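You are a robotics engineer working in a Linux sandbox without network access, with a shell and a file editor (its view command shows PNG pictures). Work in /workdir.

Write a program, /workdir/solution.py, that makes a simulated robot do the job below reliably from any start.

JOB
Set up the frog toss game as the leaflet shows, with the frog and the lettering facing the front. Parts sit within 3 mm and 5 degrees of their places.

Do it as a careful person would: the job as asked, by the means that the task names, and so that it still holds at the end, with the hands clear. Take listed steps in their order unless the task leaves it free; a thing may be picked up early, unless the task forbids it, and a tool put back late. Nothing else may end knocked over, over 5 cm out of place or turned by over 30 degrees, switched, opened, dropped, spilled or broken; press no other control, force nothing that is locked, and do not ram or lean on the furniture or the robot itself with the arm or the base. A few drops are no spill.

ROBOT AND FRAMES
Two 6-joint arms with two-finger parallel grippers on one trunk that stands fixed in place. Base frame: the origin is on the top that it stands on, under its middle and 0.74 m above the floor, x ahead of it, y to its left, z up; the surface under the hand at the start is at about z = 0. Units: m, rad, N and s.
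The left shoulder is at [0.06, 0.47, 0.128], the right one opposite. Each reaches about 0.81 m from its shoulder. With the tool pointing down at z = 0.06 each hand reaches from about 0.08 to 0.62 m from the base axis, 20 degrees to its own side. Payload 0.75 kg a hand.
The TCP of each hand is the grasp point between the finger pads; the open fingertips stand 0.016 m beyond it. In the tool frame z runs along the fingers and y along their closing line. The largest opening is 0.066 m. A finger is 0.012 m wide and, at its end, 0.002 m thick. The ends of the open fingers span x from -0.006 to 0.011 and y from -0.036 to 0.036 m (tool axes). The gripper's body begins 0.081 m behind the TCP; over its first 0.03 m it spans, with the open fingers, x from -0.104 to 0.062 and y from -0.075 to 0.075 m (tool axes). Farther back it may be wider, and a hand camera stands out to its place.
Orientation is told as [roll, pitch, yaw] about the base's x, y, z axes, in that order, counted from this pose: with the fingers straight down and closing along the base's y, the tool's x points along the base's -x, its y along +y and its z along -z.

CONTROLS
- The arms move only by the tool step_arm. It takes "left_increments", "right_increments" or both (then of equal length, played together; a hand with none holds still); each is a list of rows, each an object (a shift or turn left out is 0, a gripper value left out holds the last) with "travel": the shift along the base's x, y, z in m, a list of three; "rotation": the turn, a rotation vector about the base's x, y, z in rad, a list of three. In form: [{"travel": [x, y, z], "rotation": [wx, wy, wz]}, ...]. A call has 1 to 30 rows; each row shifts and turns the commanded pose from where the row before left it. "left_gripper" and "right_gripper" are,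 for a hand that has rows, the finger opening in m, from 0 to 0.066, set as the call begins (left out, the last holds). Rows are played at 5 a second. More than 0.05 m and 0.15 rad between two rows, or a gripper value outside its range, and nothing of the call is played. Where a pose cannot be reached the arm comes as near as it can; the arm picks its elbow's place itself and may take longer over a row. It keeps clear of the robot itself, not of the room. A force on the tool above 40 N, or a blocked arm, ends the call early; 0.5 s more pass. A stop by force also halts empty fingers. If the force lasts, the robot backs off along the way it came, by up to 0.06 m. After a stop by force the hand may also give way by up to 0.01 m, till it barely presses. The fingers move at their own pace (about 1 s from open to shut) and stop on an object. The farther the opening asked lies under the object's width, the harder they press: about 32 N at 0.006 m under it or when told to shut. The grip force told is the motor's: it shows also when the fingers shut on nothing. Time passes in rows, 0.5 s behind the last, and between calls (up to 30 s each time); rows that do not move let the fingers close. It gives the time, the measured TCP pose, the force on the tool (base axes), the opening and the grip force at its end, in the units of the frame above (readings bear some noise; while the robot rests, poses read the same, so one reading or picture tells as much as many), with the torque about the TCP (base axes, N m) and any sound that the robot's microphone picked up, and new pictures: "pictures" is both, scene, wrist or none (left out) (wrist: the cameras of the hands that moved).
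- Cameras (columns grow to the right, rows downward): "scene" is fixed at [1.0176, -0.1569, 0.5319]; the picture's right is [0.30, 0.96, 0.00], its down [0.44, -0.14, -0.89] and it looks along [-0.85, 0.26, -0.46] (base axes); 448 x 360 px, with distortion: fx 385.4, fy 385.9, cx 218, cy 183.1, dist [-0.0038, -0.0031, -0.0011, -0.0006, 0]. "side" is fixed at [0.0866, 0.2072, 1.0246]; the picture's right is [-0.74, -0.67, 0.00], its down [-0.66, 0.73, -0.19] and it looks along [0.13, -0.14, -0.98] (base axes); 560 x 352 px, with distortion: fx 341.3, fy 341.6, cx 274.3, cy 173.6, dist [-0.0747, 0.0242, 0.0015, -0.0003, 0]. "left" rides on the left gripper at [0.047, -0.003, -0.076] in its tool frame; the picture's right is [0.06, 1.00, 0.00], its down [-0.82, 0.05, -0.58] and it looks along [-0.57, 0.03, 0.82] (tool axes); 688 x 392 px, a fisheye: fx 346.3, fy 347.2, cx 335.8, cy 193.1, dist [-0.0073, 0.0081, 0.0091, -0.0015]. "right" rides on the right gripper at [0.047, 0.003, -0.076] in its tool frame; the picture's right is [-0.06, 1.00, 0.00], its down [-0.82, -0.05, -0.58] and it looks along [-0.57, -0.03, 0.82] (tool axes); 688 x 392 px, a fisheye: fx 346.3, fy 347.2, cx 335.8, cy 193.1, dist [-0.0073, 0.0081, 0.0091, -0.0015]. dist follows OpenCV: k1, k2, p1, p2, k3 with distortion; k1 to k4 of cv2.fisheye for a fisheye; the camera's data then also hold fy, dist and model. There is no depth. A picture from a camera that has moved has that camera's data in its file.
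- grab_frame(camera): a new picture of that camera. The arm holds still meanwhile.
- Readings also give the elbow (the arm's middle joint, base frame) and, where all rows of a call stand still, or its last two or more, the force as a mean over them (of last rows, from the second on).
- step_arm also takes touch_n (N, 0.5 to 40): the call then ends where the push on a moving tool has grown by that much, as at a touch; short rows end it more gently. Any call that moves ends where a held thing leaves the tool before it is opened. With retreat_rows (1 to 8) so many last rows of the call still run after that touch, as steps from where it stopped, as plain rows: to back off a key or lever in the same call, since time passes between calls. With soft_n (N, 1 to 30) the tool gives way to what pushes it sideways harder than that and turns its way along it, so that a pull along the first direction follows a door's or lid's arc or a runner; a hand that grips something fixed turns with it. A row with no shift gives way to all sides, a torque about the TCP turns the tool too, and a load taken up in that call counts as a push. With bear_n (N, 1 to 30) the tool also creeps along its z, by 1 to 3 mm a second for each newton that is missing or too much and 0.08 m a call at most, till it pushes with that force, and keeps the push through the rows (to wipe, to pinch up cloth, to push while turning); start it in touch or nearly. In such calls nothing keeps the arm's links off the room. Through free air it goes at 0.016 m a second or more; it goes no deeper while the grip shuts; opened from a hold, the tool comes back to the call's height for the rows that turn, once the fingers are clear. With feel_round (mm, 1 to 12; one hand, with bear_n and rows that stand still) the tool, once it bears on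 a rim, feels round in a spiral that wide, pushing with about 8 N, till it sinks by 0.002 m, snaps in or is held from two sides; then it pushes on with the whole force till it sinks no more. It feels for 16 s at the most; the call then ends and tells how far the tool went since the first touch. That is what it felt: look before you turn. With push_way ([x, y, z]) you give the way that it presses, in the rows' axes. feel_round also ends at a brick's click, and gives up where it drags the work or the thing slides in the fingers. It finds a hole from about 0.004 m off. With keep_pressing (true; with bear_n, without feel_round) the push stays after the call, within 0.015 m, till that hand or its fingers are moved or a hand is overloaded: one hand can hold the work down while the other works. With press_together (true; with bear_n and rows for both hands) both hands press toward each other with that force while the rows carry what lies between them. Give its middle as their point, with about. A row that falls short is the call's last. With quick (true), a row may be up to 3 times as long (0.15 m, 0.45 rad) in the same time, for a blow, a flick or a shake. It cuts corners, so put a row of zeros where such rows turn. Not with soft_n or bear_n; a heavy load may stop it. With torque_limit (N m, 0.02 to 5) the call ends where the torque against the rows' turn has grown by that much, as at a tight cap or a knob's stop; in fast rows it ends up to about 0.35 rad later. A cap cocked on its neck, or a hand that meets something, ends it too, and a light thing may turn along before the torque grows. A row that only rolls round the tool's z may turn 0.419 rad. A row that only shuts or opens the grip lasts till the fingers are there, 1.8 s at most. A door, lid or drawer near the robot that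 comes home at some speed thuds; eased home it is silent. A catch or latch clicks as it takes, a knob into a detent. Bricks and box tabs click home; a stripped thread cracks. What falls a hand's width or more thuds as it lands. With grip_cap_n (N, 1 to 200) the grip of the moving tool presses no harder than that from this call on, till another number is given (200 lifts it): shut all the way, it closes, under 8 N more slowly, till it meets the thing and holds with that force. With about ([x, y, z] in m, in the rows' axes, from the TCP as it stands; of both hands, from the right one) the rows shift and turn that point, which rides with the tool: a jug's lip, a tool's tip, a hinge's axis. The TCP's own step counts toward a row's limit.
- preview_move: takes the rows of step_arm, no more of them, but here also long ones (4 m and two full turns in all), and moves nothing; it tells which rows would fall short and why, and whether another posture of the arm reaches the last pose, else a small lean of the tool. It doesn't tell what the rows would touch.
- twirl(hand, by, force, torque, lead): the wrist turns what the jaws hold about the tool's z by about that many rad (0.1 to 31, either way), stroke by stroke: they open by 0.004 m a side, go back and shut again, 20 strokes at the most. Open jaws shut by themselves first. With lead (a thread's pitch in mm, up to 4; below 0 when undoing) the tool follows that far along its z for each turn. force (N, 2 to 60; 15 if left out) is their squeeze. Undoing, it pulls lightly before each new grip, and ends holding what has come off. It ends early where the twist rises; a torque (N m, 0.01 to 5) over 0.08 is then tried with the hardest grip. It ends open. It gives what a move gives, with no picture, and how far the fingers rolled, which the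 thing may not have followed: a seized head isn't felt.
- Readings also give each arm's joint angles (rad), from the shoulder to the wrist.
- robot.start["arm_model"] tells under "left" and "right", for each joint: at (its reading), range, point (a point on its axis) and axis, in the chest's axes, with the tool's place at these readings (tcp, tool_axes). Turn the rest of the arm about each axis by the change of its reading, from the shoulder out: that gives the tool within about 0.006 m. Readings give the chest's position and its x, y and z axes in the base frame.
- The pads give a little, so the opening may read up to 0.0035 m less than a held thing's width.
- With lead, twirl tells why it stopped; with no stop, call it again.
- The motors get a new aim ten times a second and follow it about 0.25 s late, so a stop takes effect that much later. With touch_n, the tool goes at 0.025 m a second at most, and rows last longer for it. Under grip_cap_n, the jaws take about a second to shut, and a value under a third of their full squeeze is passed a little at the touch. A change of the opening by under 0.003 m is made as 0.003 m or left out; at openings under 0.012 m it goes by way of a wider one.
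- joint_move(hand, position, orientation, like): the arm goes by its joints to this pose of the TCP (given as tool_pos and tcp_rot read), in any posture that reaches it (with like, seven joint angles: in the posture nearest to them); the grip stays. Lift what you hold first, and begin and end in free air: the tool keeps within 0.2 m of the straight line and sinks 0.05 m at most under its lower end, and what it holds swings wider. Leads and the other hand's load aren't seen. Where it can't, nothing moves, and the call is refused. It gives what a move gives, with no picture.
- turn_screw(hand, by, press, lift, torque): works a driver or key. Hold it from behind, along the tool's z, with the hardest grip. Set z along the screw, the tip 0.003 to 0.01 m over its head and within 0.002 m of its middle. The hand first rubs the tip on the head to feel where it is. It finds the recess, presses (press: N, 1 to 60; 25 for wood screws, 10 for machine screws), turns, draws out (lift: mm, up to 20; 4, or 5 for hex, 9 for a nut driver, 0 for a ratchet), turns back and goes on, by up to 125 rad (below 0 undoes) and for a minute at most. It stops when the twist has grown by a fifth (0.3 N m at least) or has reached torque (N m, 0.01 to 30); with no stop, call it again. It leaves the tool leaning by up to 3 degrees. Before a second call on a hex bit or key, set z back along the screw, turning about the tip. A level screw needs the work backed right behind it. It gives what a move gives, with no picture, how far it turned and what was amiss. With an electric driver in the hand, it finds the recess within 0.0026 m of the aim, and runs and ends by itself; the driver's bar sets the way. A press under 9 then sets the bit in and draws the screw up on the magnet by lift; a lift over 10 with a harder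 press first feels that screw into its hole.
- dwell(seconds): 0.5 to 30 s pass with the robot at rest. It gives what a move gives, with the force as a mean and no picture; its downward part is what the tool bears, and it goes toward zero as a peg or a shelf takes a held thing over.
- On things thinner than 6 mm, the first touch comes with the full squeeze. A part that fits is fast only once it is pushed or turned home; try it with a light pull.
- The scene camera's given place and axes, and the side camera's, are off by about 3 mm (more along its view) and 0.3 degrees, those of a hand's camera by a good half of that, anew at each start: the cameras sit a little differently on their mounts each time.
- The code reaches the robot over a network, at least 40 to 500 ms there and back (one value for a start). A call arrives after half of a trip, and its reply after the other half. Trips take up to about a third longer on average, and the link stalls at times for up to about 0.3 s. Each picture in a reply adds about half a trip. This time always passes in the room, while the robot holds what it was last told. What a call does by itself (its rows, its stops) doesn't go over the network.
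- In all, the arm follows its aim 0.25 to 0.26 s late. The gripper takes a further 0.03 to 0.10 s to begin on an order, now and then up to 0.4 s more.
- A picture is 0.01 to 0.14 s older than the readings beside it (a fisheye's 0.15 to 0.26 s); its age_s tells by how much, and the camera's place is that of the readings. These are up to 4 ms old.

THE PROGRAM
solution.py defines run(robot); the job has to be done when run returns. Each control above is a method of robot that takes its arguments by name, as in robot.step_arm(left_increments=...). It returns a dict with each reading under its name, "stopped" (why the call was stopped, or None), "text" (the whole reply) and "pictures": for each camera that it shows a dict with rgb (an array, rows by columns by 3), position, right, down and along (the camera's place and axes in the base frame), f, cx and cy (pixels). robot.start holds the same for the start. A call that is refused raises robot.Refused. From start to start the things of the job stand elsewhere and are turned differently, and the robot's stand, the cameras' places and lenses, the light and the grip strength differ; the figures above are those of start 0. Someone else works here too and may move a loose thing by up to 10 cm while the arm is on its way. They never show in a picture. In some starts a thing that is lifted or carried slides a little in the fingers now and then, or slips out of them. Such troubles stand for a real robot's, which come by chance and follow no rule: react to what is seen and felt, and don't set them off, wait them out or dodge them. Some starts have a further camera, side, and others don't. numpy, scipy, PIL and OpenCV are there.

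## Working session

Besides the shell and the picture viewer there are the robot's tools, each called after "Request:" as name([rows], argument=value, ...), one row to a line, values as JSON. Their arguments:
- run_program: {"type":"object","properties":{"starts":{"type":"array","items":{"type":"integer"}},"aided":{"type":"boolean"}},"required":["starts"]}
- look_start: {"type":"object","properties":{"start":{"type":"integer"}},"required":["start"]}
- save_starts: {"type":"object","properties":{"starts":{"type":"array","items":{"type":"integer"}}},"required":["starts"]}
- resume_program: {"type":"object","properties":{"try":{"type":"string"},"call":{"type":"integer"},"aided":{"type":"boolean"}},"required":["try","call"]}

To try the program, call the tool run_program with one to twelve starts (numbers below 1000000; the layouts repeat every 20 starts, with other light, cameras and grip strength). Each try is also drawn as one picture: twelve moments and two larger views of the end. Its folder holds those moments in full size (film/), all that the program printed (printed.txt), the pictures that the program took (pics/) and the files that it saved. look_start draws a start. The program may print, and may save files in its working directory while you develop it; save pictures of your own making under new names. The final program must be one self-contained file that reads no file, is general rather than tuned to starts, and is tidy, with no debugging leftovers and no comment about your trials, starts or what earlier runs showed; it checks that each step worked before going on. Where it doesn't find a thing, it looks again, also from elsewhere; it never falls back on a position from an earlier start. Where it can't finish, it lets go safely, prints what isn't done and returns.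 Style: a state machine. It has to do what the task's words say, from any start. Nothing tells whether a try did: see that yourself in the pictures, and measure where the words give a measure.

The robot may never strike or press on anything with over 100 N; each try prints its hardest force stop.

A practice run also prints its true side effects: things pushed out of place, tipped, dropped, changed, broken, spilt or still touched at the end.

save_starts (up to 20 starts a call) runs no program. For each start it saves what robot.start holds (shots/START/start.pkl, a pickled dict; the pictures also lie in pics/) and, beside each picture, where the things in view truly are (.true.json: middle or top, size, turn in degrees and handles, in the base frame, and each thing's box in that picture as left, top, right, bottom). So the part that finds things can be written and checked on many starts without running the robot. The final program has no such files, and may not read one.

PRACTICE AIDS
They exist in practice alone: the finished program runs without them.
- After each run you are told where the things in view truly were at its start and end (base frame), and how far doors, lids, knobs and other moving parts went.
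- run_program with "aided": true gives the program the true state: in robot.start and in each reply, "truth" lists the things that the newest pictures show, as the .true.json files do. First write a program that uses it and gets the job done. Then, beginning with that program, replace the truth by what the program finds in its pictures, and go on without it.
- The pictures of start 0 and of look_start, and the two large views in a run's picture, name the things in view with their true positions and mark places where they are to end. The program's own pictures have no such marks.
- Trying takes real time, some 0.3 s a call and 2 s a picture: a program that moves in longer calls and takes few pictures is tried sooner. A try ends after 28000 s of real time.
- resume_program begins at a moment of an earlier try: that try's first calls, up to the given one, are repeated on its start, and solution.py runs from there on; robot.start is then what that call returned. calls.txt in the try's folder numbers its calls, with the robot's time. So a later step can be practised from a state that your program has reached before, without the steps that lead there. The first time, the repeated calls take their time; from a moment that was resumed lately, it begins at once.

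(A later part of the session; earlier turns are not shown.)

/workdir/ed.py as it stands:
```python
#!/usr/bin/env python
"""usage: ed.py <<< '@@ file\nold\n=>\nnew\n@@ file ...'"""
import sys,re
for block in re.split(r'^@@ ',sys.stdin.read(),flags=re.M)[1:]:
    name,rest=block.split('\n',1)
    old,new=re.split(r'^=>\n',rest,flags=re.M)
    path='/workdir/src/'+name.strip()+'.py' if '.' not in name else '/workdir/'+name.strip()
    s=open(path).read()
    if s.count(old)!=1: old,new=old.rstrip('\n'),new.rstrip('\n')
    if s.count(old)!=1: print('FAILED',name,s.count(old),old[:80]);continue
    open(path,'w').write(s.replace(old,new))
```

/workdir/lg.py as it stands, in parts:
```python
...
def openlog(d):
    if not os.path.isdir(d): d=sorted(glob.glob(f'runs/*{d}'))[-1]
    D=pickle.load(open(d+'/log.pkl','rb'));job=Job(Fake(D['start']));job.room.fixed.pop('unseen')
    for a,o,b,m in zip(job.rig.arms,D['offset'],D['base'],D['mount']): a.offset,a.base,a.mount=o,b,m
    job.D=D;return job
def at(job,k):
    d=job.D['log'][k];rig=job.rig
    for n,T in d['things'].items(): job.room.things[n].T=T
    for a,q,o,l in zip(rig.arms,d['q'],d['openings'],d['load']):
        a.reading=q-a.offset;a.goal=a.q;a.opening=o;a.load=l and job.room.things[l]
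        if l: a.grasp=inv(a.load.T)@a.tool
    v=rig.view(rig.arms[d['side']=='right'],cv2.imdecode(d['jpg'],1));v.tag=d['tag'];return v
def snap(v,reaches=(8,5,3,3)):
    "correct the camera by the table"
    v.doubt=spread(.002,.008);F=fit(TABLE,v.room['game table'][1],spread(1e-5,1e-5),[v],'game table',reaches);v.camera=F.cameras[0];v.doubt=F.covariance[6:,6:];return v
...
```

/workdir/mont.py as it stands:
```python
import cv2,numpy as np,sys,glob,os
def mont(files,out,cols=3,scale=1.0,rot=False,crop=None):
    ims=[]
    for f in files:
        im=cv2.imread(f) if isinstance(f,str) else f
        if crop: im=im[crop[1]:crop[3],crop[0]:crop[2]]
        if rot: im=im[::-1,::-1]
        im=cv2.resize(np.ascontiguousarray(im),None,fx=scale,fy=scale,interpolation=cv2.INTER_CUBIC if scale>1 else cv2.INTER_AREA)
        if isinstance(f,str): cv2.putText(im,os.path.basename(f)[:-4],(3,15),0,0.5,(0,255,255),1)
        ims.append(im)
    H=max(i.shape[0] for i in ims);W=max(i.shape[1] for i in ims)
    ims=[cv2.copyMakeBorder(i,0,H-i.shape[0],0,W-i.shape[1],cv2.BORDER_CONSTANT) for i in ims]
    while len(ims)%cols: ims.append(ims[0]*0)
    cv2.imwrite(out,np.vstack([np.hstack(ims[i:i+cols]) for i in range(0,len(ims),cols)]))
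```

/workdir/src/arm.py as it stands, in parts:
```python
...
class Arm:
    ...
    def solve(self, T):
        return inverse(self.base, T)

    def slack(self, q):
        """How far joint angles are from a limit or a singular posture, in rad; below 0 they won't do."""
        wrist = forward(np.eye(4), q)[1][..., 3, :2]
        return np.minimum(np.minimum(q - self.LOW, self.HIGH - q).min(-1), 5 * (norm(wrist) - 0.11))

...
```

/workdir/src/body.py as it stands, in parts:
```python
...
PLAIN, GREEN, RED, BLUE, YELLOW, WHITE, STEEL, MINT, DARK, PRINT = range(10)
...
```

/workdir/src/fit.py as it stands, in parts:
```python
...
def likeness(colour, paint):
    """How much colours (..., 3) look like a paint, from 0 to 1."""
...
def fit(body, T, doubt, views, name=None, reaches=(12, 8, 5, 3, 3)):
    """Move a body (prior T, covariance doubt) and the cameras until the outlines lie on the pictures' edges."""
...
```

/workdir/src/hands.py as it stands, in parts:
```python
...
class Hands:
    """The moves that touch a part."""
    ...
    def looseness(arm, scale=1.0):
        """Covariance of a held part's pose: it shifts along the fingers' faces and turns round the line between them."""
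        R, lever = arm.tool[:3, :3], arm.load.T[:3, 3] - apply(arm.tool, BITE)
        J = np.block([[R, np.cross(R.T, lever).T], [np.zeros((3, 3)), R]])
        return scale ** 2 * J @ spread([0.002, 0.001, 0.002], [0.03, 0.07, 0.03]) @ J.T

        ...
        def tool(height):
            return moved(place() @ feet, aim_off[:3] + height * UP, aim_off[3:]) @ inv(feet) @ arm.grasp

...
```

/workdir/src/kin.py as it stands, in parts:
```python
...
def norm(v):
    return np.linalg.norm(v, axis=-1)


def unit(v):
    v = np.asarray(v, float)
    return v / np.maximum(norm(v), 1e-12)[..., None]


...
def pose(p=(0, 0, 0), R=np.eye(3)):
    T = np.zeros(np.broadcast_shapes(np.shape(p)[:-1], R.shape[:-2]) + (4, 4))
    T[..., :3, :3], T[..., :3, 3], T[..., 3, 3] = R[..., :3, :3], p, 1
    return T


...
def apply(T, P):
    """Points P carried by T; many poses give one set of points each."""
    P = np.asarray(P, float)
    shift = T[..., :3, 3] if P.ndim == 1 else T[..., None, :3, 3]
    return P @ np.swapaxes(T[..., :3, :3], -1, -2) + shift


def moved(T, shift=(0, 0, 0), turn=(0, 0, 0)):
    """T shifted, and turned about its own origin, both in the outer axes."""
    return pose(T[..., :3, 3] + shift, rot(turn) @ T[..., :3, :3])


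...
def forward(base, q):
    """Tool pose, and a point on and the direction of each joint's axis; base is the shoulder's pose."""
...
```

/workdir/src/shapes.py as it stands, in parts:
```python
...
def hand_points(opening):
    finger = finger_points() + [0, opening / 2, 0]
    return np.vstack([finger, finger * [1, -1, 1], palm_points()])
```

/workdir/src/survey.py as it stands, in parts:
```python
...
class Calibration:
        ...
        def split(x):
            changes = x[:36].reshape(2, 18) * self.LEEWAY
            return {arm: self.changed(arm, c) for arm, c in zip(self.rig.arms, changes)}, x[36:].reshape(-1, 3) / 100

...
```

View /workdir/v/a.png

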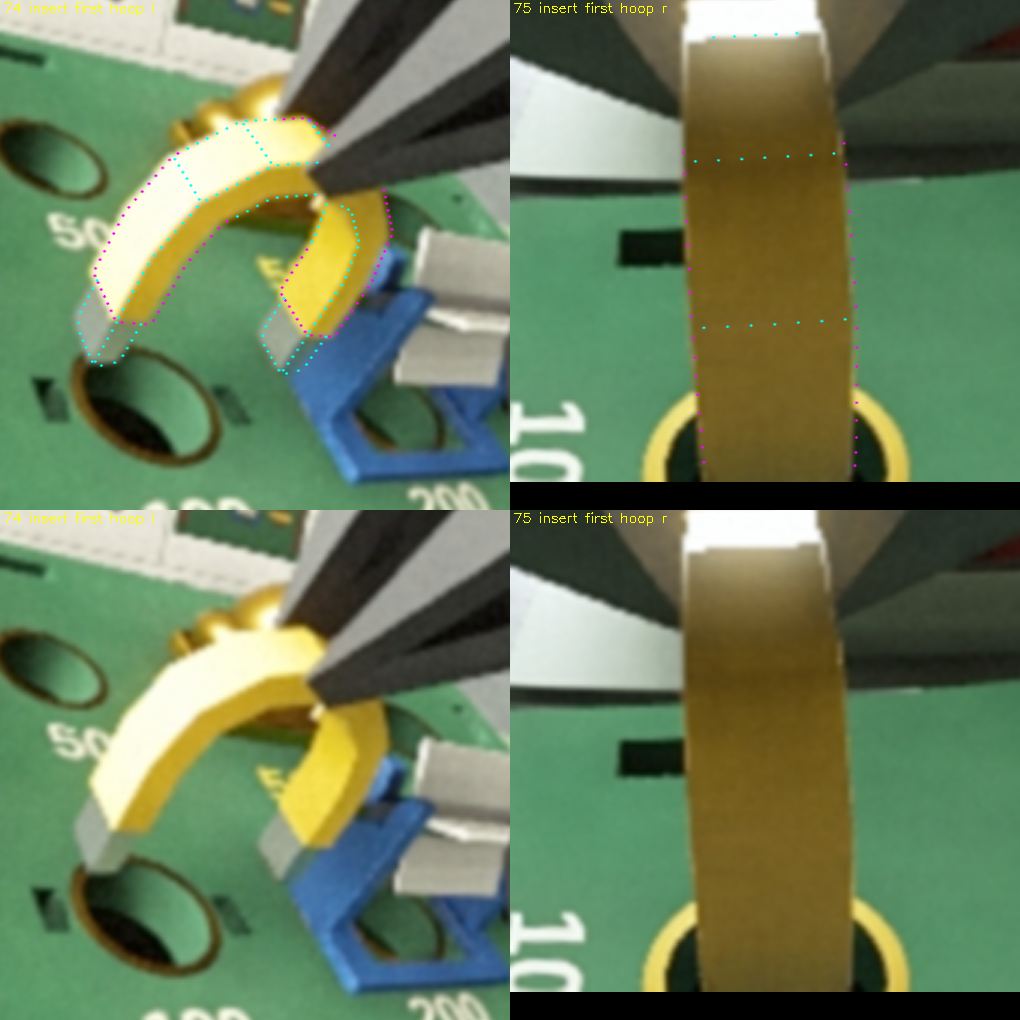

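```bash
cd /workdir && python lg.py 016_start4 2 4 170 86 87 && cp v/a.png v/a1.png && python lg.py 016_start5 2 4 170 32 33 && cp v/a.png v/a2.png && python lg.py 016_start8 2 4 170 76 77 && cp v/a.png v/a3.png && python lg.py 016_start9 2 4 170 76 77 && cp v/a.png v/a4.png && python -c "
import cv2,numpy as np
a=[cv2.imread(f'v/a{k}.png')[:340,:680] for k in (1,2,3,4)]
cv2.imwrite('v/a.png',np.vstack([np.hstack(a[:2]),np.hstack(a[2:])]))"; cat mt.py
```

```text
# offline model tools
import glob,json,os
exec(''.join(open('/workdir/src/'+f+'.py').read() for f in ('kin','cam','body','fit','x_base')))
from mont import mont
np.set_printoptions(precision=2,suppress=True,linewidth=200)
def loadpic(f):
    p=json.load(open(f[:-4]+'.json'));p['rgb']=cv2.imread(f)[:,:,::-1].copy();return p
def border(l):
    b=np.zeros((l.height,l.width),bool);b[:2]=b[-2:]=b[:,:2]=b[:,-2:]=True;return b
def draw(v,things,scale=2,centre=None,size=200,gamma=1,rot=True,creases=True,cam=None):
    im=(255*(np.clip(v.rgb,0,255)[:,:,::-1]/255)**gamma).astype(np.uint8);im=cv2.resize(im,None,fx=scale,fy=scale,interpolation=cv2.INTER_CUBIC)
    old=v.camera
    if cam is not None: v.camera=cam
    for t in things:
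        b,T=t[:2];name=t[2] if len(t)>2 else None
        P,n,paint=expected_edges(v,b,T,name,creases)
        for u,p in zip((v.pixels(apply(T,P))+.5)*scale-.5,paint): cv2.circle(im,(int(u[0]*16),int(u[1]*16)),12,(255,255,0) if p==PLAIN else (255,0,255),-1,cv2.LINE_AA,4)
    if centre is not None:
        u=(v.pixels(np.array(centre,float))*scale).astype(int);h=int(size*scale//2);im=cv2.copyMakeBorder(im,h,h,h,h,cv2.BORDER_CONSTANT)
        u=np.clip(u,0,[im.shape[1]-2*h,im.shape[0]-2*h]);im=im[u[1]:u[1]+2*h,u[0]:u[0]+2*h]
    v.camera=old
    return np.ascontiguousarray(im[::-1,::-1]) if rot else im
def provenance(body,P):
    """linear maps from the shape's numbers to each point"""
    out=[]
    segs=[(k,i,j) for k,(_,c) in enumerate(body.hulls) for i,j in combinations(range(len(c)),2)]
    A=np.array([body.hulls[k][1][i] for k,i,j in segs]);B=np.array([body.hulls[k][1][j] for k,i,j in segs]);D=B-A
    off=np.cumsum([0]+[len(c) for _,c in body.hulls]);nv=off[-1]
    Wt=np.zeros((len(P),nv+4*len(body.blobs)))
    t=np.clip(np.einsum('nsk,sk->ns',P[:,None]-A,D)/(np.sum(D*D,1)+1e-18),0,1);d=np.linalg.norm(A+t[...,None]*D-P[:,None],axis=2);s=d.argmin(1)
    for n in range(len(P)):
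        if d[n,s[n]]<2e-6:
            k,i,j=segs[s[n]];Wt[n,off[k]+i]=1-t[n,s[n]];Wt[n,off[k]+j]=t[n,s[n]]
        elif body.blobs:
            S=[np.linalg.solve(M,P[n]-c) for _,c,M in body.blobs];k=np.argmin([abs(np.linalg.norm(x)-1) for x in S]);Wt[n,nv+4*k]=1;Wt[n,nv+4*k+1:nv+4*k+4]=S[k]
    return Wt
def numbers(h,b=()): return np.vstack([np.array(c) for _,c in h]+[np.vstack([c,np.array(M).T]) for _,c,M in b])
def fit_shape(spec,p,sig,groups,reaches=(8,5,3,3,3),step=0.002,name=None):
    """groups: list of dict(T,doubt,views[,arg]); spec(p,arg)->(hulls,blobs)"""
    p0=dict(p);p=dict(p);keys=[k for k in p if sig.get(k,sig.get('*',2))>0];S=np.array([sig.get(k,sig.get('*',2)) for k in keys],float)
    for reach in reaches:
        Hs=np.diag(1/S**2);bs=-np.array([p[k]-p0[k] for k in keys])/S**2;shares=[];cache={}
        for g in groups:
            arg=g.get('arg')
            if arg not in cache:
                sp=spec(p,arg);N0=numbers(*sp);cache[arg]=(Body(*sp,step=step),np.array([(numbers(*spec({**p,k:p[k]+1e-3},arg))-N0)/1e-3 for k in keys]))
            body,dN=cache[arg];g['body']=body
            F=fit(body,g['T'],g['doubt'],g['views'],g.get('name',name),(reach,reach));g['fit']=F;shares.append(F.share)
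            if not g.get('fixed'): g['T']=F.T
            n=6+6*len(g['views']);H=np.zeros((n+len(keys),)*2);b=np.zeros(n+len(keys))
            for k,(C,A,B) in enumerate(zip([g['doubt']]+[v.doubt for v in g['views']],[F.T]+F.cameras,[g['T']]+[v.camera for v in g['views']])):
                I=np.linalg.inv(C);H[6*k:6*k+6,6*k:6*k+6]=I;b[6*k:6*k+6]=-I@twist(A,B)
            for k,v in enumerate(g['views'],1):
                old=v.camera;v.camera=F.cameras[k-1]
                P,nr,paint=expected_edges(v,body,F.T,g.get('name',name),reach<=3)
                if len(P):
                    W=apply(F.T,P);uv=v.pixels(W);miss,w=find_edges(v,uv,nr,paint,reach)
                    G=np.stack([np.sum((v.pixels(W+1e-5*e)-uv)*nr,1)/1e-5 for e in np.eye(3)],1)
                    Js=np.einsum('knc,nc->nk',provenance(body,P)@dN,G@F.T[:3,:3])
                    J=np.hstack([G,np.cross(W-F.T[:3,3],G),-G,-np.cross(W-v.camera[:3,3],G),Js]);w=w*np.where(paint==PLAIN,.5,1)/(1+(miss/(reach/3))**2)/(0.3*reach)**2*min(1,150/len(P))
                    at=np.r_[0:6,6*k:6*k+6,n:n+len(keys)];H[np.ix_(at,at)]+=J.T@(J*w[:,None]);b[at]+=J.T@(w*miss)
                v.camera=old
            X=np.linalg.solve(H[:n,:n],np.c_[H[:n,n:],b[:n]]);Hs+=H[n:,n:]-H[n:,:n]@X[:,:-1];bs+=b[n:]-H[n:,:n]@X[:,-1]
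        d=np.linalg.solve(Hs,bs)
        for k,x in zip(keys,d):p[k]+=x
    print('share',np.round(shares,2)[:14],np.mean(shares).round(2))
    sd=np.sqrt(np.diag(np.linalg.inv(Hs)))
    print(', '.join('%s=%.2f%s'%(k,p[k],'?' if s>0.3*S[i] else '') for i,(k,s) in enumerate(zip(keys,sd))))
    return p
def mount0(h):
    s=1 if h=='right' else -1
    R=np.array([[-0.0593*s,-0.8166,-0.5742],[0.9982,-0.0486*s,-0.0342*s],[0,-0.5752,0.818]]);u,_,v=np.linalg.svd(R)
    return pose((0.047,0.003*s,-0.076),u@v)
exec(''.join(open('/workdir/src/'+f+'.py').read() for f in ('shapes','search','arm','room','rig','survey')))
import pickle
def blind_of(l,mount,opening,grow=5):
    b=border(l).astype(np.uint8)
    for _,c in finger_hulls(opening):
        P=Body([(0,c)]).skin(0.004);uv=l.pixels(apply(inv(mount),P))
        cv2.fillConvexPoly(b,cv2.convexHull(uv.round().astype(np.int32)),1)
    return cv2.dilate(b,np.ones((2*grow+1,)*2,np.uint8))>0
def fit_mount(pic,h,o):
    l=Lens(pic);v=View(pic['rgb'],l,moved(mount0(h),(0,0,1)),border(l));v.doubt=spread(0.0017,0.003)
    F=fit(Body(finger_hulls(o)),pose((0,0,1)),spread(1e-5,1e-5),[v],None,(16,10,6,4,4))
    return moved(F.cameras[0],(0,0,-1)),F
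def calibrate(pics,h,G,mount):
    """pics with nominal camera poses; G true table top pose. returns function nominal cam -> true cam"""
    import a2
    l=Lens(pics[0]);bl=blind_of(l,mount,0.066);obs=[]
    for p in pics:
        g=cv2.GaussianBlur(a2.feat(p['rgb']),(0,0),0.8);T=a2.coarse(g,~bl,l,inv(camera_pose(p))@G)
        v=View(p['rgb'],l,G@inv(T),bl);v.doubt=spread(0.01,0.03);F=fit(TABLE,G,spread(1e-5,1e-5),[v])
        if F.good(): obs.append((inverse(SH[h],camera_pose(p)@inv(mount0(h))),F.cameras[0],F.covariance[6:,6:]))
        else: print('bad',F.share)
    def cam(x,q): return forward(SH[h],q+x[:6])[0]@mount@pose(x[6:9],rot(x[9:12]))
    def res(x): return np.r_[np.concatenate([np.linalg.cholesky(np.linalg.inv(C+spread(.0005,.002))).T@twist(cam(x,q),flat(*x[12:15])@T) for q,T,C in obs]),x[:6]/.1,x[6:9]/.001,x[9:12]/.003,x[12:15]/[.002,.002,.005]]
    r=least_squares(res,np.zeros(15));print(h,(r.x*1e3).round(1),'rms',np.sqrt(np.mean(r.fun**2)).round(2))
    return lambda p:inv(flat(*r.x[12:15]))@cam(r.x,inverse(SH[h],camera_pose(p)@inv(mount0(h))))
def true_pose(t,z=None):
    c=np.array(t['centre'],float)
    if z is not None:c[2]=z
    return pose(c,Rz(np.radians(t['yaw'])))
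```

View /workdir/v/a.png

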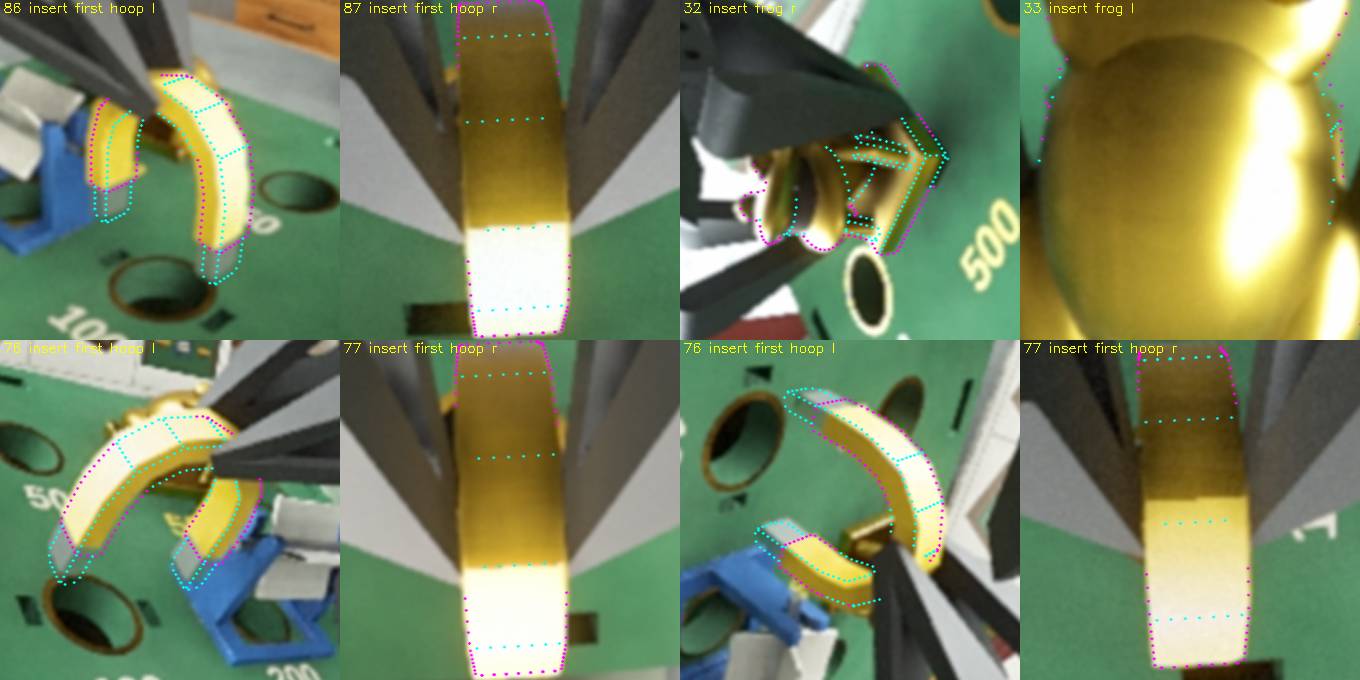

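```bash
cd /workdir && cat > e1.py <<'E'
# share of right and wrong poses on logged insertion pairs
from lg import *
import collections
res=collections.defaultdict(list);rg=np.random.default_rng(0)
for d in sorted(glob.glob('runs/016_start*')):
    job=openlog(d);L=job.D['log'];seen=collections.Counter()
    for k in range(1,len(L)):
        t=L[k]['tag'].split()
        if not t or t[0]!='insert' or L[k-1]['tag']!=L[k]['tag'] or L[k]['load'][L[k]['side']=='right'] is None or L[k]['time']-L[k-1]['time']>2.5: continue
        name=' '.join(t[1:]);seen[name]+=1
        if seen[name]>2: continue
        vs=[at(job,k-1),at(job,k)];vs=[snap(v) for v in vs];p=job.room.things[name];arm=vs[1].arm
        F=fit(p.body,p.T,Hands.looseness(arm),vs,name)
        W=[]
        for j in range(2):
            T=moved(F.T,unit(rg.normal(size=3))*0.012,unit(rg.normal(size=3))*0.4);G=fit(p.body,T,Hands.looseness(arm),vs,name)
            if np.max(norm(apply(G.T,p.body.corners)-apply(F.T,p.body.corners)))>0.003: W.append(G.share)
        res[name.split()[-1]].append((F.share,F.matched/np.maximum(F.expected,1),max(W,default=0)))
for n,r in res.items():
    print(n,'right',np.sort([x[0] for x in r])[:12],np.median([x[0] for x in r]).round(2),'obs',np.sort([x[1][0] for x in r])[:4],'own',np.sort([x[1][1] for x in r])[:4],'wrong',np.sort([x[2] for x in r])[::-1][:6])
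E
export OMP_NUM_THREADS=1; time python e1.py
./ed.py <<'E'
@@ fit
    return np.clip(1.5 * (likeness(inside, paint) - likeness(outside, paint)), 0, 1)
=>
    change = 1.5 * (likeness(inside, paint) - likeness(outside, paint))
    if paint == YELLOW:
        # Brass turns white where it mirrors a lamp, and olive where it mirrors the green top.
        glare = np.clip((inside.min(-1) - 170) / 50, 0, 1) * np.clip((inside[..., 0] - outside[..., 0] - 20) / 50, 0, 1)
        change = np.max([change, 0.7 * glare, 0.7 * (likeness(outside, GREEN) - likeness(inside, GREEN))], axis=0)
    return np.clip(change, 0, 1)
E
time python e1.py
```

```text
frog right [0.6  0.66 0.67 0.68 0.68 0.69 0.71 0.75 0.75 0.76 0.76 0.76] 0.76 obs [0.49 0.61 0.61 0.67] own [0.62 0.63 0.63 0.65] wrong [0.3  0.3  0.29 0.23 0.22 0.22]
stand right [0.73 0.8  0.86 0.88 0.88 0.89 0.89 0.9  0.91 0.92 0.93 0.94] 0.9 obs [0.71 0.78 0.8  0.88] own [0.78 0.82 0.82 0.84] wrong [0.41 0.25 0.24 0.24 0.24 0.24]
wheel right [0.72 0.74 0.78 0.8  0.81 0.82 0.83 0.83 0.85 0.85 0.86 0.87] 0.84 obs [0.67 0.67 0.78 0.8 ] own [0.72 0.74 0.74 0.76] wrong [0.39 0.37 0.35 0.33 0.33 0.32]
hoop right [0.56 0.57 0.59 0.6  0.78 0.81 0.83 0.84 0.84 0.85 0.85 0.86] 0.84 obs [0.59 0.67 0.69 0.72] own [0.42 0.44 0.51 0.52] wrong [0.44 0.44 0.36 0.32 0.31 0.29]
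wall right [0.81 0.87 0.91 0.93 0.93 0.94 0.98 0.99] 0.93 obs [0.9  0.9  0.9  0.92] own [0.51 0.6  0.95 1.  ] wrong [0.56 0.4  0.28 0.28 0.2  0.15]
frog right [0.69 0.73 0.73 0.77 0.79 0.8  0.81 0.81 0.81 0.81 0.81 0.82] 0.81 obs [0.65 0.71 0.74 0.75] own [0.69 0.74 0.75 0.77] wrong [0.33 0.29 0.26 0.25 0.25 0.23]
stand right [0.73 0.8  0.86 0.88 0.88 0.89 0.89 0.9  0.91 0.92 0.93 0.94] 0.9 obs [0.71 0.78 0.8  0.88] own [0.78 0.82 0.82 0.84] wrong [0.41 0.25 0.24 0.24 0.24 0.24]
wheel right [0.72 0.74 0.78 0.8  0.81 0.82 0.83 0.83 0.85 0.85 0.86 0.87] 0.84 obs [0.67 0.67 0.78 0.8 ] own [0.72 0.74 0.74 0.76] wrong [0.39 0.37 0.35 0.33 0.33 0.32]
hoop right [0.81 0.83 0.84 0.85 0.85 0.86 0.86 0.86 0.86 0.86 0.86 0.88] 0.86 obs [0.82 0.83 0.84 0.86] own [0.58 0.6  0.62 0.7 ] wrong [0.52 0.43 0.4  0.33 0.32 0.28]
wall right [0.82 0.86 0.91 0.92 0.93 0.93 0.98 0.99] 0.92 obs [0.9  0.9  0.91 0.92] own [0.51 0.6  0.9  1.  ] wrong [0.55 0.4  0.29 0.28 0.21 0.17]
real	0m27.617s
user	0m26.532s
sys	0m0.402s

real	0m25.790s
user	0m25.150s
sys	0m0.181s
```

```bash
cd /workdir && for s in 0 7 1 6; do echo == $s; tail -11 runs/016_start$s/notes.txt | cut -c1-230; done; ls runs/016_start1; tail -4 runs/016_start1/calls.txt | cut -c1-400
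```

```text
== 0
 550 c237 p124 refit second hoop 0.805 [111  75] [126 105] [-0.2 -0.1 -0.1 7.5 0.9 -1.9]
 550 c237 p124 placed second hoop [-0.4 -0.1 0.3 -1.9 -3.1 -5.4]
 550 c237 p124 STATE choose second hoop
 550 c237 p124 STATE find back wall
 566 c240 p126 refit back wall 0.828 [160 120] [178 160] [1.8 2.9 -2.5 13.4 8.9 3.3]
 566 c240 p126 STATE pick back wall
 566 c240 p126 choice left 0.009 0.029 0.966 [0.0 0.0 105.0] [0.0 0.0 -1.0]
 572 c242 p127 refit back wall 0.854 [ 52 160 121] [ 52 178 160] [0.2 0.7 0.2 0.3 -0.9 -0.1]
 577 c248 p128 closed back wall 0.000379 0.009 0.0086 [1.0 0.6 -0.0 -0.1 -5.5 0.2]
 580 c249 p128 REPLY stopped in row 10 (left hand): the held thing left the tool; the commanded pose is now the measured one 
 580 c249 p128 STATE recover back wall
== 7
 415 c154 p74 STATE find first hoop
 425 c156 p76 refit first hoop 0.852 [ 74 105] [100 110] [0.4 -0.4 1.1 1.5 0.3 -6.9]
 425 c156 p76 STATE pick first hoop
 425 c156 p76 choice right 0.056 0.066 4.28 [0.0 0.0 9.0] [0.0 0.7 -0.7]
 432 c157 p77 refit first hoop 0.86 [116  74 106] [134 100 110] [0.4 0.1 -0.4 -3.1 -2.6 0.9]
 444 c166 p78 closed first hoop 0.00158 0.056 0.0548 [-0.2 -0.0 1.4 0.9 -0.2 2.4]
 447 c168 p79 refit first hoop 0.969 [123] [127] [-0.7 0.2 -3.0 3.5 -2.4 8.9]
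 447 c168 p79 STATE carry first hoop
 447 c168 p79 placing 2.49
 455 c170 p79 REPLY stopped in row 7 (right hand): the held thing left the tool; the commanded pose is now the measured one 
 455 c170 p79 STATE recover first hoop
== 1
 635 c264 p127 STATE carry first side wall
 635 c264 p127 placing inf
 635 c264 p127 STATE offer first side wall
 652 c267 p127 STATE find first side wall
 665 c269 p129 refit first side wall 0.436 [53 42] [ 98 120] [3.6 0.6 -3.1 16.1 45.7 25.6]
 665 c269 p129 search first side wall 1
 674 c271 p131 refit first side wall 0.854 [42 40] [48 48] [2.1 1.1 -2.6 34.6 46.4 30.9]
 674 c271 p131 STATE pick first side wall
 674 c271 p131 choice right 0.009 0.029 2.22 [-13.0 0.0 35.5] [0.7 0.0 -0.7]
 687 c274 p132 refit first side wall 0.857 [15 41 40] [16 48 48] [0.8 -0.3 -0.3 -19.8 -10.3 7.2]
 693 c278 p132 STATE recover first side wall
== 6
 207 c51 p32 refit frog 0.865 [64] [74] [0.0 0.2 0.3 4.7 -3.1 2.3]
 207 c51 p32 STATE carry frog
 207 c51 p32 placing 2.36
 212 c52 p32 STATE insert frog
 216 c55 p35 table 0.932 [245 112] [-0.1 -0.3 -0.0 -0.0 -0.0 0.4] [-0.1 -0.1 0.4 0.0 1.8 0.2] [0.2 0.4 0.7 0.7 -0.1 -1.3]
 216 c55 p35 refit frog 0.729 [83 49] [103  78] [0.2 1.3 -4.5 67.6 -6.0 -6.0]
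 216 c55 p35 above [-2.6 1.1 27.3 -2.6 1.0 27.3] [49.2 -0.4 -8.5] q [-4.4 -10.3 0.9 2.6 -9.4 -7.3] [-7.0 -18.8 -6.9] sd [0.1 0.1 0.1]
 220 c59 p37 table 0.96 [227 108] [-0.0 0.0 -0.0 -0.0 -0.0 0.1] [-0.2 -0.3 0.4 -0.4 1.6 0.3] [0.2 0.2 0.5 0.1 -0.2 -1.6]
 220 c59 p37 refit frog 0.761 [83 51] [99 77] [0.0 -0.2 -0.3 4.1 0.5 1.6]
 220 c59 p37 probe [-1.1 -1.5 18.6 -1.1 -1.5 18.6] [-8.3 1.3 0.9] q [-2.6 -9.8 9.5 3.8 -11.6 -3.2] [4.5 18.0 -1.9] sd [0.1 0.1 0.1]
 224 c61 p37 STATE recover frog
calls.txt
film
film.png
log.pkl
notes.txt
pics
printed.txt
solution.py
275 689.1 s step_arm
276 690.2 s step_arm
277 691.4 s step_arm
278 693.0 s step_arm
```

```bash
cd /workdir && python lg.py 016_start1 0.7 3 0 126 127 128 129 130 132; cat runs/016_start1/printed.txt; python - <<'E'
from lg import *
job=openlog('016_start1');v=at(job,131);print([a.q for a in job.rig.arms]);v=at(job,132 if len(job.D['log'])>132 else 131);print([a.q for a in job.rig.arms],[a.slack(a.q) for a in job.rig.arms],len(job.D['log']))
E
```

```text
trouble: a pose was out of reach
time 693 cpu 60 calls 278 pictures 132
[array([-1.45,  0.55,  1.35,  1.54,  1.06,  1.78]), array([ 1.29, -0.06,  1.66, -0.67,  1.23, -1.12])]
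[array([-1.45,  0.55,  1.35,  1.54,  1.06,  1.78]), array([ 1.29, -0.06,  1.66, -0.67,  1.23, -1.12])] [np.float64(0.545046699958124), np.float64(0.8524555249325414)] 132Traceback (most recent call last):
  File "/workdir/lg.py", line 25, in <module>
    bare=k.endswith('b');k=int(k.rstrip('b'));v=at(job,k);name=' '.join(v.tag.split()[1:]);t=job.room.things.get(name)
                                                ~~^^^^^^^
  File "/workdir/lg.py", line 12, in at
    d=job.D['log'][k];rig=job.rig
      ~~~~~~~~~~~~^^^
IndexError: list index out of range
```

```bash
cd /workdir && python lg.py 016_start1 0.7 2 0 127 128 129 131; grep -rn "out of reach" runs/00*/printed.txt | cut -c1-420 | head -8; ls runs/016_start1/film
```

```text
runs/007_start0/printed.txt:3:STOP None ['right hand out of reach, approached as far as the arm can: row 3 (row 3: the arm would meet the other arm; short by 0.008 m and 0.0 rad)']
runs/007_start0/printed.txt:4:STOP None ['right hand out of reach, approached as far as the arm can: row 1 (row 1: the arm would meet the other arm; short by 0.026 m and 0.0 rad)']
runs/007_start0/printed.txt:8:STOP None ['right hand out of reach, approached as far as the arm can: row 2 (row 2: the arm would meet the other arm; short by 0.004 m and 0.0 rad)']
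runs/007_start0/printed.txt:9:STOP None ['right hand out of reach, approached as far as the arm can: row 1 (row 1: the arm would meet the other arm; short by 0.028 m and 0.0 rad)']
00_0s.png
01_26s.png
02_53s.png
03_92s.png
04_127s.png
05_163s.png
06_209s.png
07_265s.png
08_340s.png
09_471s.png
10_586s.png
11_693s.png
```

View /workdir/v/a.png

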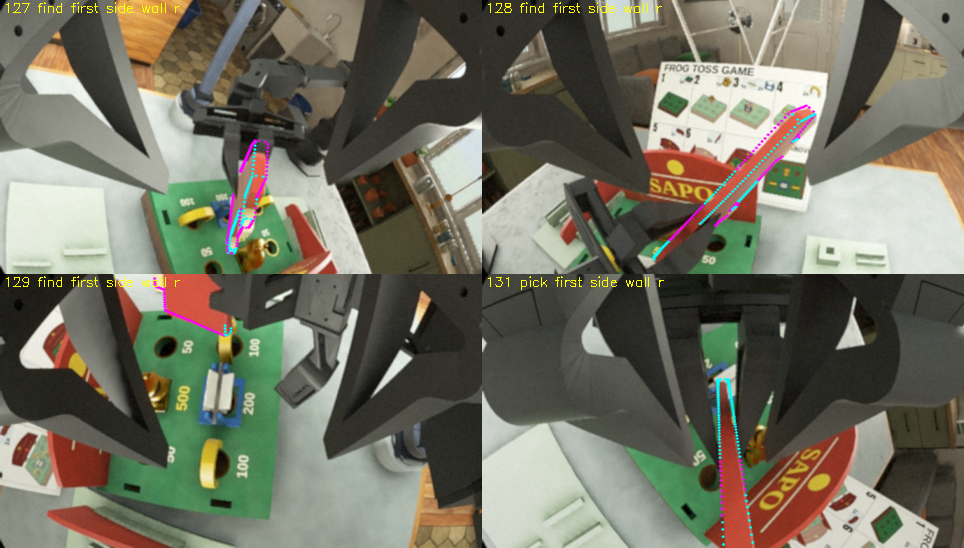

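```bash
cd /workdir && for s in 2 1 0; do echo == $s; grep -E " (above|probe|down|placed) " runs/016_start$s/notes.txt | sed -E 's/^ *[0-9]+ c[0-9]+ //; s/ q \[.*\] \[/ F [/; s/ sd .*//' | cut -c1-120; done; grep -n "preview" runs/007_start0/solution.py | head -3; grep -i -m3 "row" runs/008*/printed.txt runs/009*/printed.txt | cut -c1-300
```

```text
== 2
p32 above [-0.4 1.7 33.2 -0.4 1.8 33.1] [24.2 4.8 4.8] F [0.3 0.9 -0.1]
p34 probe [0.5 1.9 19.7 0.5 1.9 19.8] [13.9 -7.8 6.2] F [1.8 -0.7 0.5]
p36 probe [-0.7 -2.6 18.7 -0.7 -2.8 18.5] [-19.2 14.6 -11.6] F [-0.4 -2.0 12.5]
p38 probe [-0.4 0.6 12.2 -0.4 0.8 12.1] [-14.7 5.8 13.2] F [1.3 -1.8 1.5]
p40 down [-0.1 0.5 1.0 -0.1 0.6 1.0] [-12.6 -0.5 8.7] F [1.1 -1.5 7.6]
p42 placed frog [0.0 1.0 0.7 -2.1 -7.3 6.6]
p57 above [1.4 2.6 33.6 1.4 2.2 34.0] [9.6 -6.6 -5.7] F [0.3 -2.7 0.7]
p59 probe [-0.6 0.6 15.1 -0.6 0.7 15.2] [-0.5 -0.4 1.3] F [2.9 -4.9 3.3]
p61 probe [0.3 -0.4 10.9 0.3 -0.5 10.8] [1.4 1.9 -1.5] F [2.5 -1.6 3.6]
p63 probe [0.1 0.3 8.0 0.1 0.2 7.9] [0.5 1.4 -1.6] F [2.4 -4.4 2.8]
p65 down [0.4 -0.4 0.4 0.4 -0.6 0.3] [2.3 3.3 -3.1] F [1.7 -3.9 6.2]
p67 placed mill stand [0.5 -0.4 -0.5 -0.9 0.4 -3.6]
p80 above [-0.6 0.1 33.4 -0.6 -0.0 33.6] [-8.1 4.0 1.6] F [-4.0 -10.9 -3.1]
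p82 probe [0.7 0.2 19.2 0.7 0.2 19.2] [-1.5 1.3 0.2] F [3.0 4.9 1.5]
p84 probe [0.4 -0.0 6.6 0.4 -0.1 6.6] [-1.3 1.4 0.6] F [4.1 7.9 2.3]
p86 down [0.2 0.1 0.5 0.2 0.1 0.2] [0.9 -6.0 0.6] F [3.9 9.9 7.8]
p88 placed mill wheel [0.2 0.1 0.3 0.9 -6.0 0.6]
p96 above [0.7 -2.8 28.2 0.7 -3.2 28.6] [-22.1 -9.2 -9.0] F [0.1 2.6 2.4]
p98 probe [0.1 0.4 19.1 0.1 0.3 18.8] [-3.0 6.3 -2.4] F [4.7 9.4 2.9]
p100 probe [-0.2 -0.5 3.2 -0.2 0.1 3.5] [2.6 -4.5 12.8] F [5.0 9.9 3.0]
p102 down [-0.3 -0.4 0.3 -0.3 -0.1 0.3] [3.8 0.6 6.7] F [4.8 9.8 9.8]
p104 placed first hoop [-1.0 -0.5 0.5 -8.6 -1.4 0.1]
p112 above [1.2 -3.0 31.8 1.3 -3.2 29.1] [-8.7 -56.4 4.5] F [-0.5 -2.0 1.3]
p114 probe [0.1 -0.7 15.4 0.1 -0.6 15.7] [-2.0 6.5 -0.3] F [1.9 5.4 3.4]
p116 probe [-0.3 -0.1 6.4 -0.3 -0.1 6.0] [-0.5 -9.0 -0.1] F [2.1 7.0 2.3]
p118 down [-0.3 0.1 0.5 -0.3 0.3 0.4] [0.4 -1.5 -2.2] F [0.2 2.0 7.0]
p120 placed second hoop [-0.8 0.2 0.6 -2.0 5.1 -5.0]
p128 above [1.2 0.9 36.6 1.1 1.4 41.8] [1.4 -37.0 3.8] F [4.5 -7.9 1.0]
p130 probe [0.5 2.7 19.5 0.5 2.2 19.9] [11.7 -2.6 -4.2] F [1.6 -4.9 1.7]
p132 probe [-0.1 -2.5 17.8 -0.1 -2.0 18.2] [-5.6 -2.8 3.5] F [1.7 -3.7 13.5]
p134 probe [-0.0 -1.7 17.7 -0.0 -1.9 18.0] [-20.2 -3.7 -1.0] F [2.5 -2.8 13.5]
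p136 probe [-0.5 0.4 11.2 -0.5 0.5 11.1] [-19.1 -0.3 0.2] F [2.1 -2.7 2.4]
p138 down [-0.4 0.1 0.0 -0.4 0.4 0.2] [-13.3 -2.1 2.0] F [2.2 -4.0 9.1]
p140 placed back wall [-0.4 0.1 -0.6 0.7 1.8 1.8]
p148 above [-1.6 -5.2 30.6 -1.4 -5.6 40.1] [78.5 11.5 -0.9] F [0.8 -0.4 2.3]
p150 probe [-1.2 0.2 19.5 -1.1 0.2 19.4] [-0.7 2.9 -0.6] F [-0.1 -1.8 3.6]
p152 probe [-0.0 0.1 11.3 -0.0 0.1 11.8] [3.9 4.1 -0.0] F [0.2 -2.5 3.8]
p154 down [0.3 0.0 0.2 0.4 0.0 0.2] [-0.2 -5.0 -1.2] F [0.9 -3.1 9.1]
p156 placed first side wall [0.2 0.7 0.3 1.6 -0.4 -1.5]
p164 above [-1.3 -11.4 36.7 -0.9 -11.4 37.1] [3.5 3.8 -3.3] F [7.8 -9.2 0.5]
p166 probe [0.5 -1.7 20.6 0.4 -1.7 20.5] [-0.4 -0.3 1.4] F [0.5 -1.1 3.9]
p168 probe [0.9 -0.0 12.8 1.0 -0.0 12.8] [-0.4 0.7 -0.5] F [1.4 -1.9 4.1]
p170 down [0.1 -0.5 0.8 0.1 -0.5 0.4] [-3.0 1.2 -0.7] F [4.7 -3.9 10.8]
p172 placed second side wall [0.1 -0.1 0.4 -3.0 -6.0 -0.9]
== 1
p32 above [-1.2 -3.3 30.8 -1.2 -3.2 30.7] [8.7 24.9 4.4] F [-7.6 11.5 0.8]
p34 probe [-0.9 -0.7 16.0 -0.9 -0.9 15.9] [10.5 6.7 -14.6] F [7.8 -10.6 0.6]
p36 probe [-0.1 0.5 5.0 -0.1 0.7 4.9] [7.7 -7.2 18.6] F [4.7 -7.6 -0.1]
p38 down [-0.0 -0.2 0.6 -0.0 -0.2 0.5] [6.3 4.5 4.5] F [2.9 -4.6 10.4]
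p40 placed frog [-0.0 0.0 0.2 -0.0 13.9 16.6]
p49 above [-0.9 -0.9 35.8 -0.9 -0.9 36.2] [7.2 -1.8 -0.5] F [0.4 3.0 2.8]
p51 probe [-0.8 1.3 17.9 -0.8 1.1 17.9] [0.4 2.3 2.5] F [0.0 1.6 1.8]
p53 probe [0.4 -0.7 7.9 0.4 -0.7 8.2] [4.2 6.4 0.3] F [1.1 2.8 2.8]
p55 down [-0.3 -0.4 0.3 -0.3 -0.5 0.4] [2.0 5.6 2.2] F [1.9 1.5 5.9]
p57 placed mill stand [-0.3 -0.1 -1.3 4.0 4.5 -0.9]
p66 above [-2.9 -2.2 34.4 -2.9 -1.6 34.8] [-7.2 5.4 10.0] F [-5.5 -11.3 -3.2]
p68 probe [-1.2 -1.3 19.7 -1.2 -1.1 19.4] [6.3 3.1 4.4] F [3.7 9.2 2.3]
p70 probe [0.3 0.2 9.3 0.3 0.3 9.6] [-5.8 -6.6 1.3] F [4.6 9.0 2.5]
p72 down [0.2 0.2 0.3 0.2 0.0 0.0] [5.2 -10.4 -3.8] F [2.6 6.0 5.8]
p74 placed mill wheel [0.1 -0.2 0.2 5.2 -10.4 -3.8]
p82 above [-2.5 1.3 32.2 -2.5 1.6 33.4] [23.8 4.3 -6.5] F [-7.1 -15.6 -4.2]
p84 probe [0.7 -0.5 11.9 0.7 -0.7 11.5] [-9.8 2.8 5.1] F [8.3 18.5 2.3]
p86 probe [-0.2 -0.1 10.0 -0.2 0.1 10.1] [2.5 1.2 -5.5] F [3.8 8.0 4.1]
p88 down [-0.2 0.2 0.4 -0.2 0.2 0.3] [-1.9 -0.9 0.1] F [2.2 4.3 3.6]
p90 placed first hoop [0.2 0.6 -0.1 1.7 1.8 -1.5]
p98 above [-0.8 1.7 34.3 -0.8 1.6 32.3] [-39.9 -9.7 1.7] F [-4.1 -9.3 -2.7]
p100 probe [-1.5 -0.2 17.4 -1.5 -0.0 17.2] [-2.5 -3.6 -4.3] F [0.3 -0.8 2.3]
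p102 probe [-0.4 -0.4 6.8 -0.4 -0.5 6.9] [1.7 0.8 1.7] F [1.3 1.7 3.7]
p104 down [0.4 0.2 0.3 0.4 -0.1 0.3] [-0.9 0.3 6.2] F [-0.9 1.0 7.4]
p106 placed second hoop [-0.0 -0.6 -0.2 -4.3 0.8 10.3]
p114 above [-7.0 -2.2 25.5 -7.1 -3.0 23.2] [16.2 7.3 -5.9] F [11.0 -11.1 1.1]
p116 probe [0.4 -2.1 17.8 0.4 -2.7 17.7] [0.7 2.3 -4.5] F [13.9 -13.5 5.1]
p118 probe [0.4 1.7 3.2 0.4 1.3 4.1] [-6.3 -0.0 -2.7] F [9.0 -7.6 2.5]
p120 down [0.3 0.8 -1.3 0.3 1.0 -0.2] [-8.0 2.8 1.3] F [8.1 -6.5 5.6]
p122 placed back wall [0.9 0.6 -2.1 12.7 -6.3 -2.2]
== 0
p32 above [-0.9 -0.3 33.4 -1.0 -0.3 33.4] [2.4 -0.3 5.1] F [5.9 -9.4 -0.5]
p34 probe [-1.7 0.9 19.5 -1.7 0.8 19.4] [7.0 1.1 -4.0] F [1.7 -0.4 0.8]
p36 probe [1.1 -1.7 18.6 1.1 -1.6 18.7] [-7.3 -0.4 5.6] F [2.5 -2.7 12.2]
p38 probe [-0.3 0.4 11.9 -0.3 0.4 11.9] [3.0 2.0 -2.6] F [0.3 -0.6 0.5]
p40 down [0.1 -0.2 0.7 0.1 -0.2 0.7] [-2.5 3.5 -0.6] F [0.6 -1.7 7.8]
p42 placed frog [0.2 0.6 0.4 -0.2 0.7 1.6]
p51 above [0.5 1.1 34.2 0.5 1.0 33.8] [-7.5 0.9 1.2] F [5.2 16.2 1.6]
p53 probe [-0.1 0.4 14.2 -0.1 0.5 13.8] [-5.9 -3.0 -1.2] F [0.2 1.4 0.6]
p55 probe [-0.3 -0.3 5.8 -0.3 -0.3 5.7] [-2.0 -1.0 0.6] F [2.1 6.1 2.8]
p57 down [-0.4 -0.2 0.1 -0.4 -0.5 0.2] [0.2 2.2 5.5] F [2.4 9.6 9.1]
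p59 placed mill stand [-0.6 0.0 0.1 -1.4 2.9 5.7]
p84 above [-1.4 0.4 34.4 -1.4 0.5 34.4] [-0.4 -1.4 1.4] F [-5.4 -9.5 -2.3]
p86 probe [0.1 0.6 16.8 0.1 0.6 17.2] [-9.3 3.9 -0.4] F [6.2 14.9 2.8]
p88 probe [0.1 -0.8 7.0 0.1 -0.5 6.9] [2.8 -2.7 5.0] F [5.0 13.5 2.6]
p90 down [-0.5 -0.6 0.6 -0.5 -0.4 0.5] [1.7 -3.6 3.6] F [7.3 14.0 7.6]
p92 placed mill wheel [-0.9 0.2 0.9 70.5 -215.5 -1.0]
p100 above [0.6 1.4 32.4 0.6 1.6 32.9] [6.8 9.1 -3.8] F [7.1 15.4 -1.5]
p102 probe [1.0 0.5 14.4 1.0 0.4 14.3] [-4.9 3.7 3.0] F [1.4 2.3 4.0]
p104 probe [-0.5 -0.4 3.4 -0.5 -0.3 2.9] [-8.3 -4.0 -2.0] F [0.5 0.5 3.2]
p106 down [-0.5 -0.2 0.7 -0.5 -0.1 0.4] [-4.6 -5.0 -2.5] F [-0.6 -2.1 8.2]
p108 placed first hoop [-0.2 0.2 0.9 1.3 -3.1 0.7]
p116 above [-1.2 -0.1 34.4 -1.2 -0.3 32.8] [30.4 14.5 -3.0] F [-4.8 -12.9 -3.2]
p118 probe [0.4 1.3 19.0 0.4 1.3 19.0] [1.0 -3.6 -0.2] F [4.5 6.5 3.5]
p120 probe [-0.1 -0.3 7.3 -0.1 -0.5 7.2] [1.9 0.5 -2.4] F [2.1 4.6 1.9]
p122 down [0.1 -0.1 0.2 0.1 -0.3 0.6] [-9.4 -4.0 -3.5] F [4.6 9.9 5.9]
p124 placed second hoop [-0.4 -0.1 0.3 -1.9 -3.1 -5.4]
runs/008_start0/printed.txt:{'stopped': None, 'text': 'every row is in reach', 'every row is in reach': '', 'truth': [{'name': 'game table', 'centre': [0.277, 0.105, 0.031], 'size': [0.28, 0.24, 0.062], 'yaw': -74.0, 'tilt': 0, 'foot_top_z': [0.0, 0.062]}, {'name': 'back wall', 'centre': [0.32, 0.41
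runs/008_start0/printed.txt:{'stopped': None, 'text': 'every row is in reach', 'every row is in reach': '', 'truth': [{'name': 'game table', 'centre': [0.277, 0.105, 0.031], 'size': [0.28, 0.24, 0.062], 'yaw': -74.0, 'tilt': 0, 'foot_top_z': [0.0, 0.062]}, {'name': 'back wall', 'centre': [0.32, 0.41
runs/008_start0/printed.txt:{'stopped': None, 'text': 'every row is in reach', 'every row is in reach': '', 'truth': [{'name': 'game table', 'centre': [0.277, 0.105, 0.031], 'size': [0.28, 0.24, 0.062], 'yaw': -74.0, 'tilt': 0, 'foot_top_z': [0.0, 0.062]}, {'name': 'back wall', 'centre': [0.32, 0.41
```

```bash
cd /workdir && python - <<'E'
from lg import *
job=openlog('016_start1');v=at(job,131);L,R=job.rig.arms
for back in (0,.02,.035):
    q=R.solve(R.tool@pose((0,0,back)))
    P=apply(R.at(q),hand_points(.029));pts=forward(L.base,L.q)[1];ax=pts[2]+np.linspace(0,1.1,50)[:,None]*(pts[3]-pts[2])
    P2=apply(L.tool,hand_points(.009));pts=forward(R.base,q)[1];ax2=pts[2]+np.linspace(0,1.1,50)[:,None]*(pts[3]-pts[2])
    print(back,norm(P[:,None]-ax).min(),norm(P2[:,None]-ax2).min(),norm(ax[:,None]-ax2).min(),norm(P[:,None]-P2).min(),q,R.slack(q))
E
```

```text
0 0.06182861052992456 0.14449079546708293 0.19221530318985725 0.020998581461801048 [ 1.29 -0.06  1.66 -0.67  1.23 -1.12] 0.8524555249325416
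0.02 0.05468549894439938 0.12404384151324184 0.180073322731248 0.018633497388551266 [ 1.25 -0.03  1.68 -0.67  1.17 -1.12] 0.8703758941006974
0.035 0.05004823214324778 0.10905021471194344 0.17220809925951225 0.006293996471377297 [ 1.23 -0.01  1.7  -0.68  1.13 -1.12] 0.8285972899997198
```

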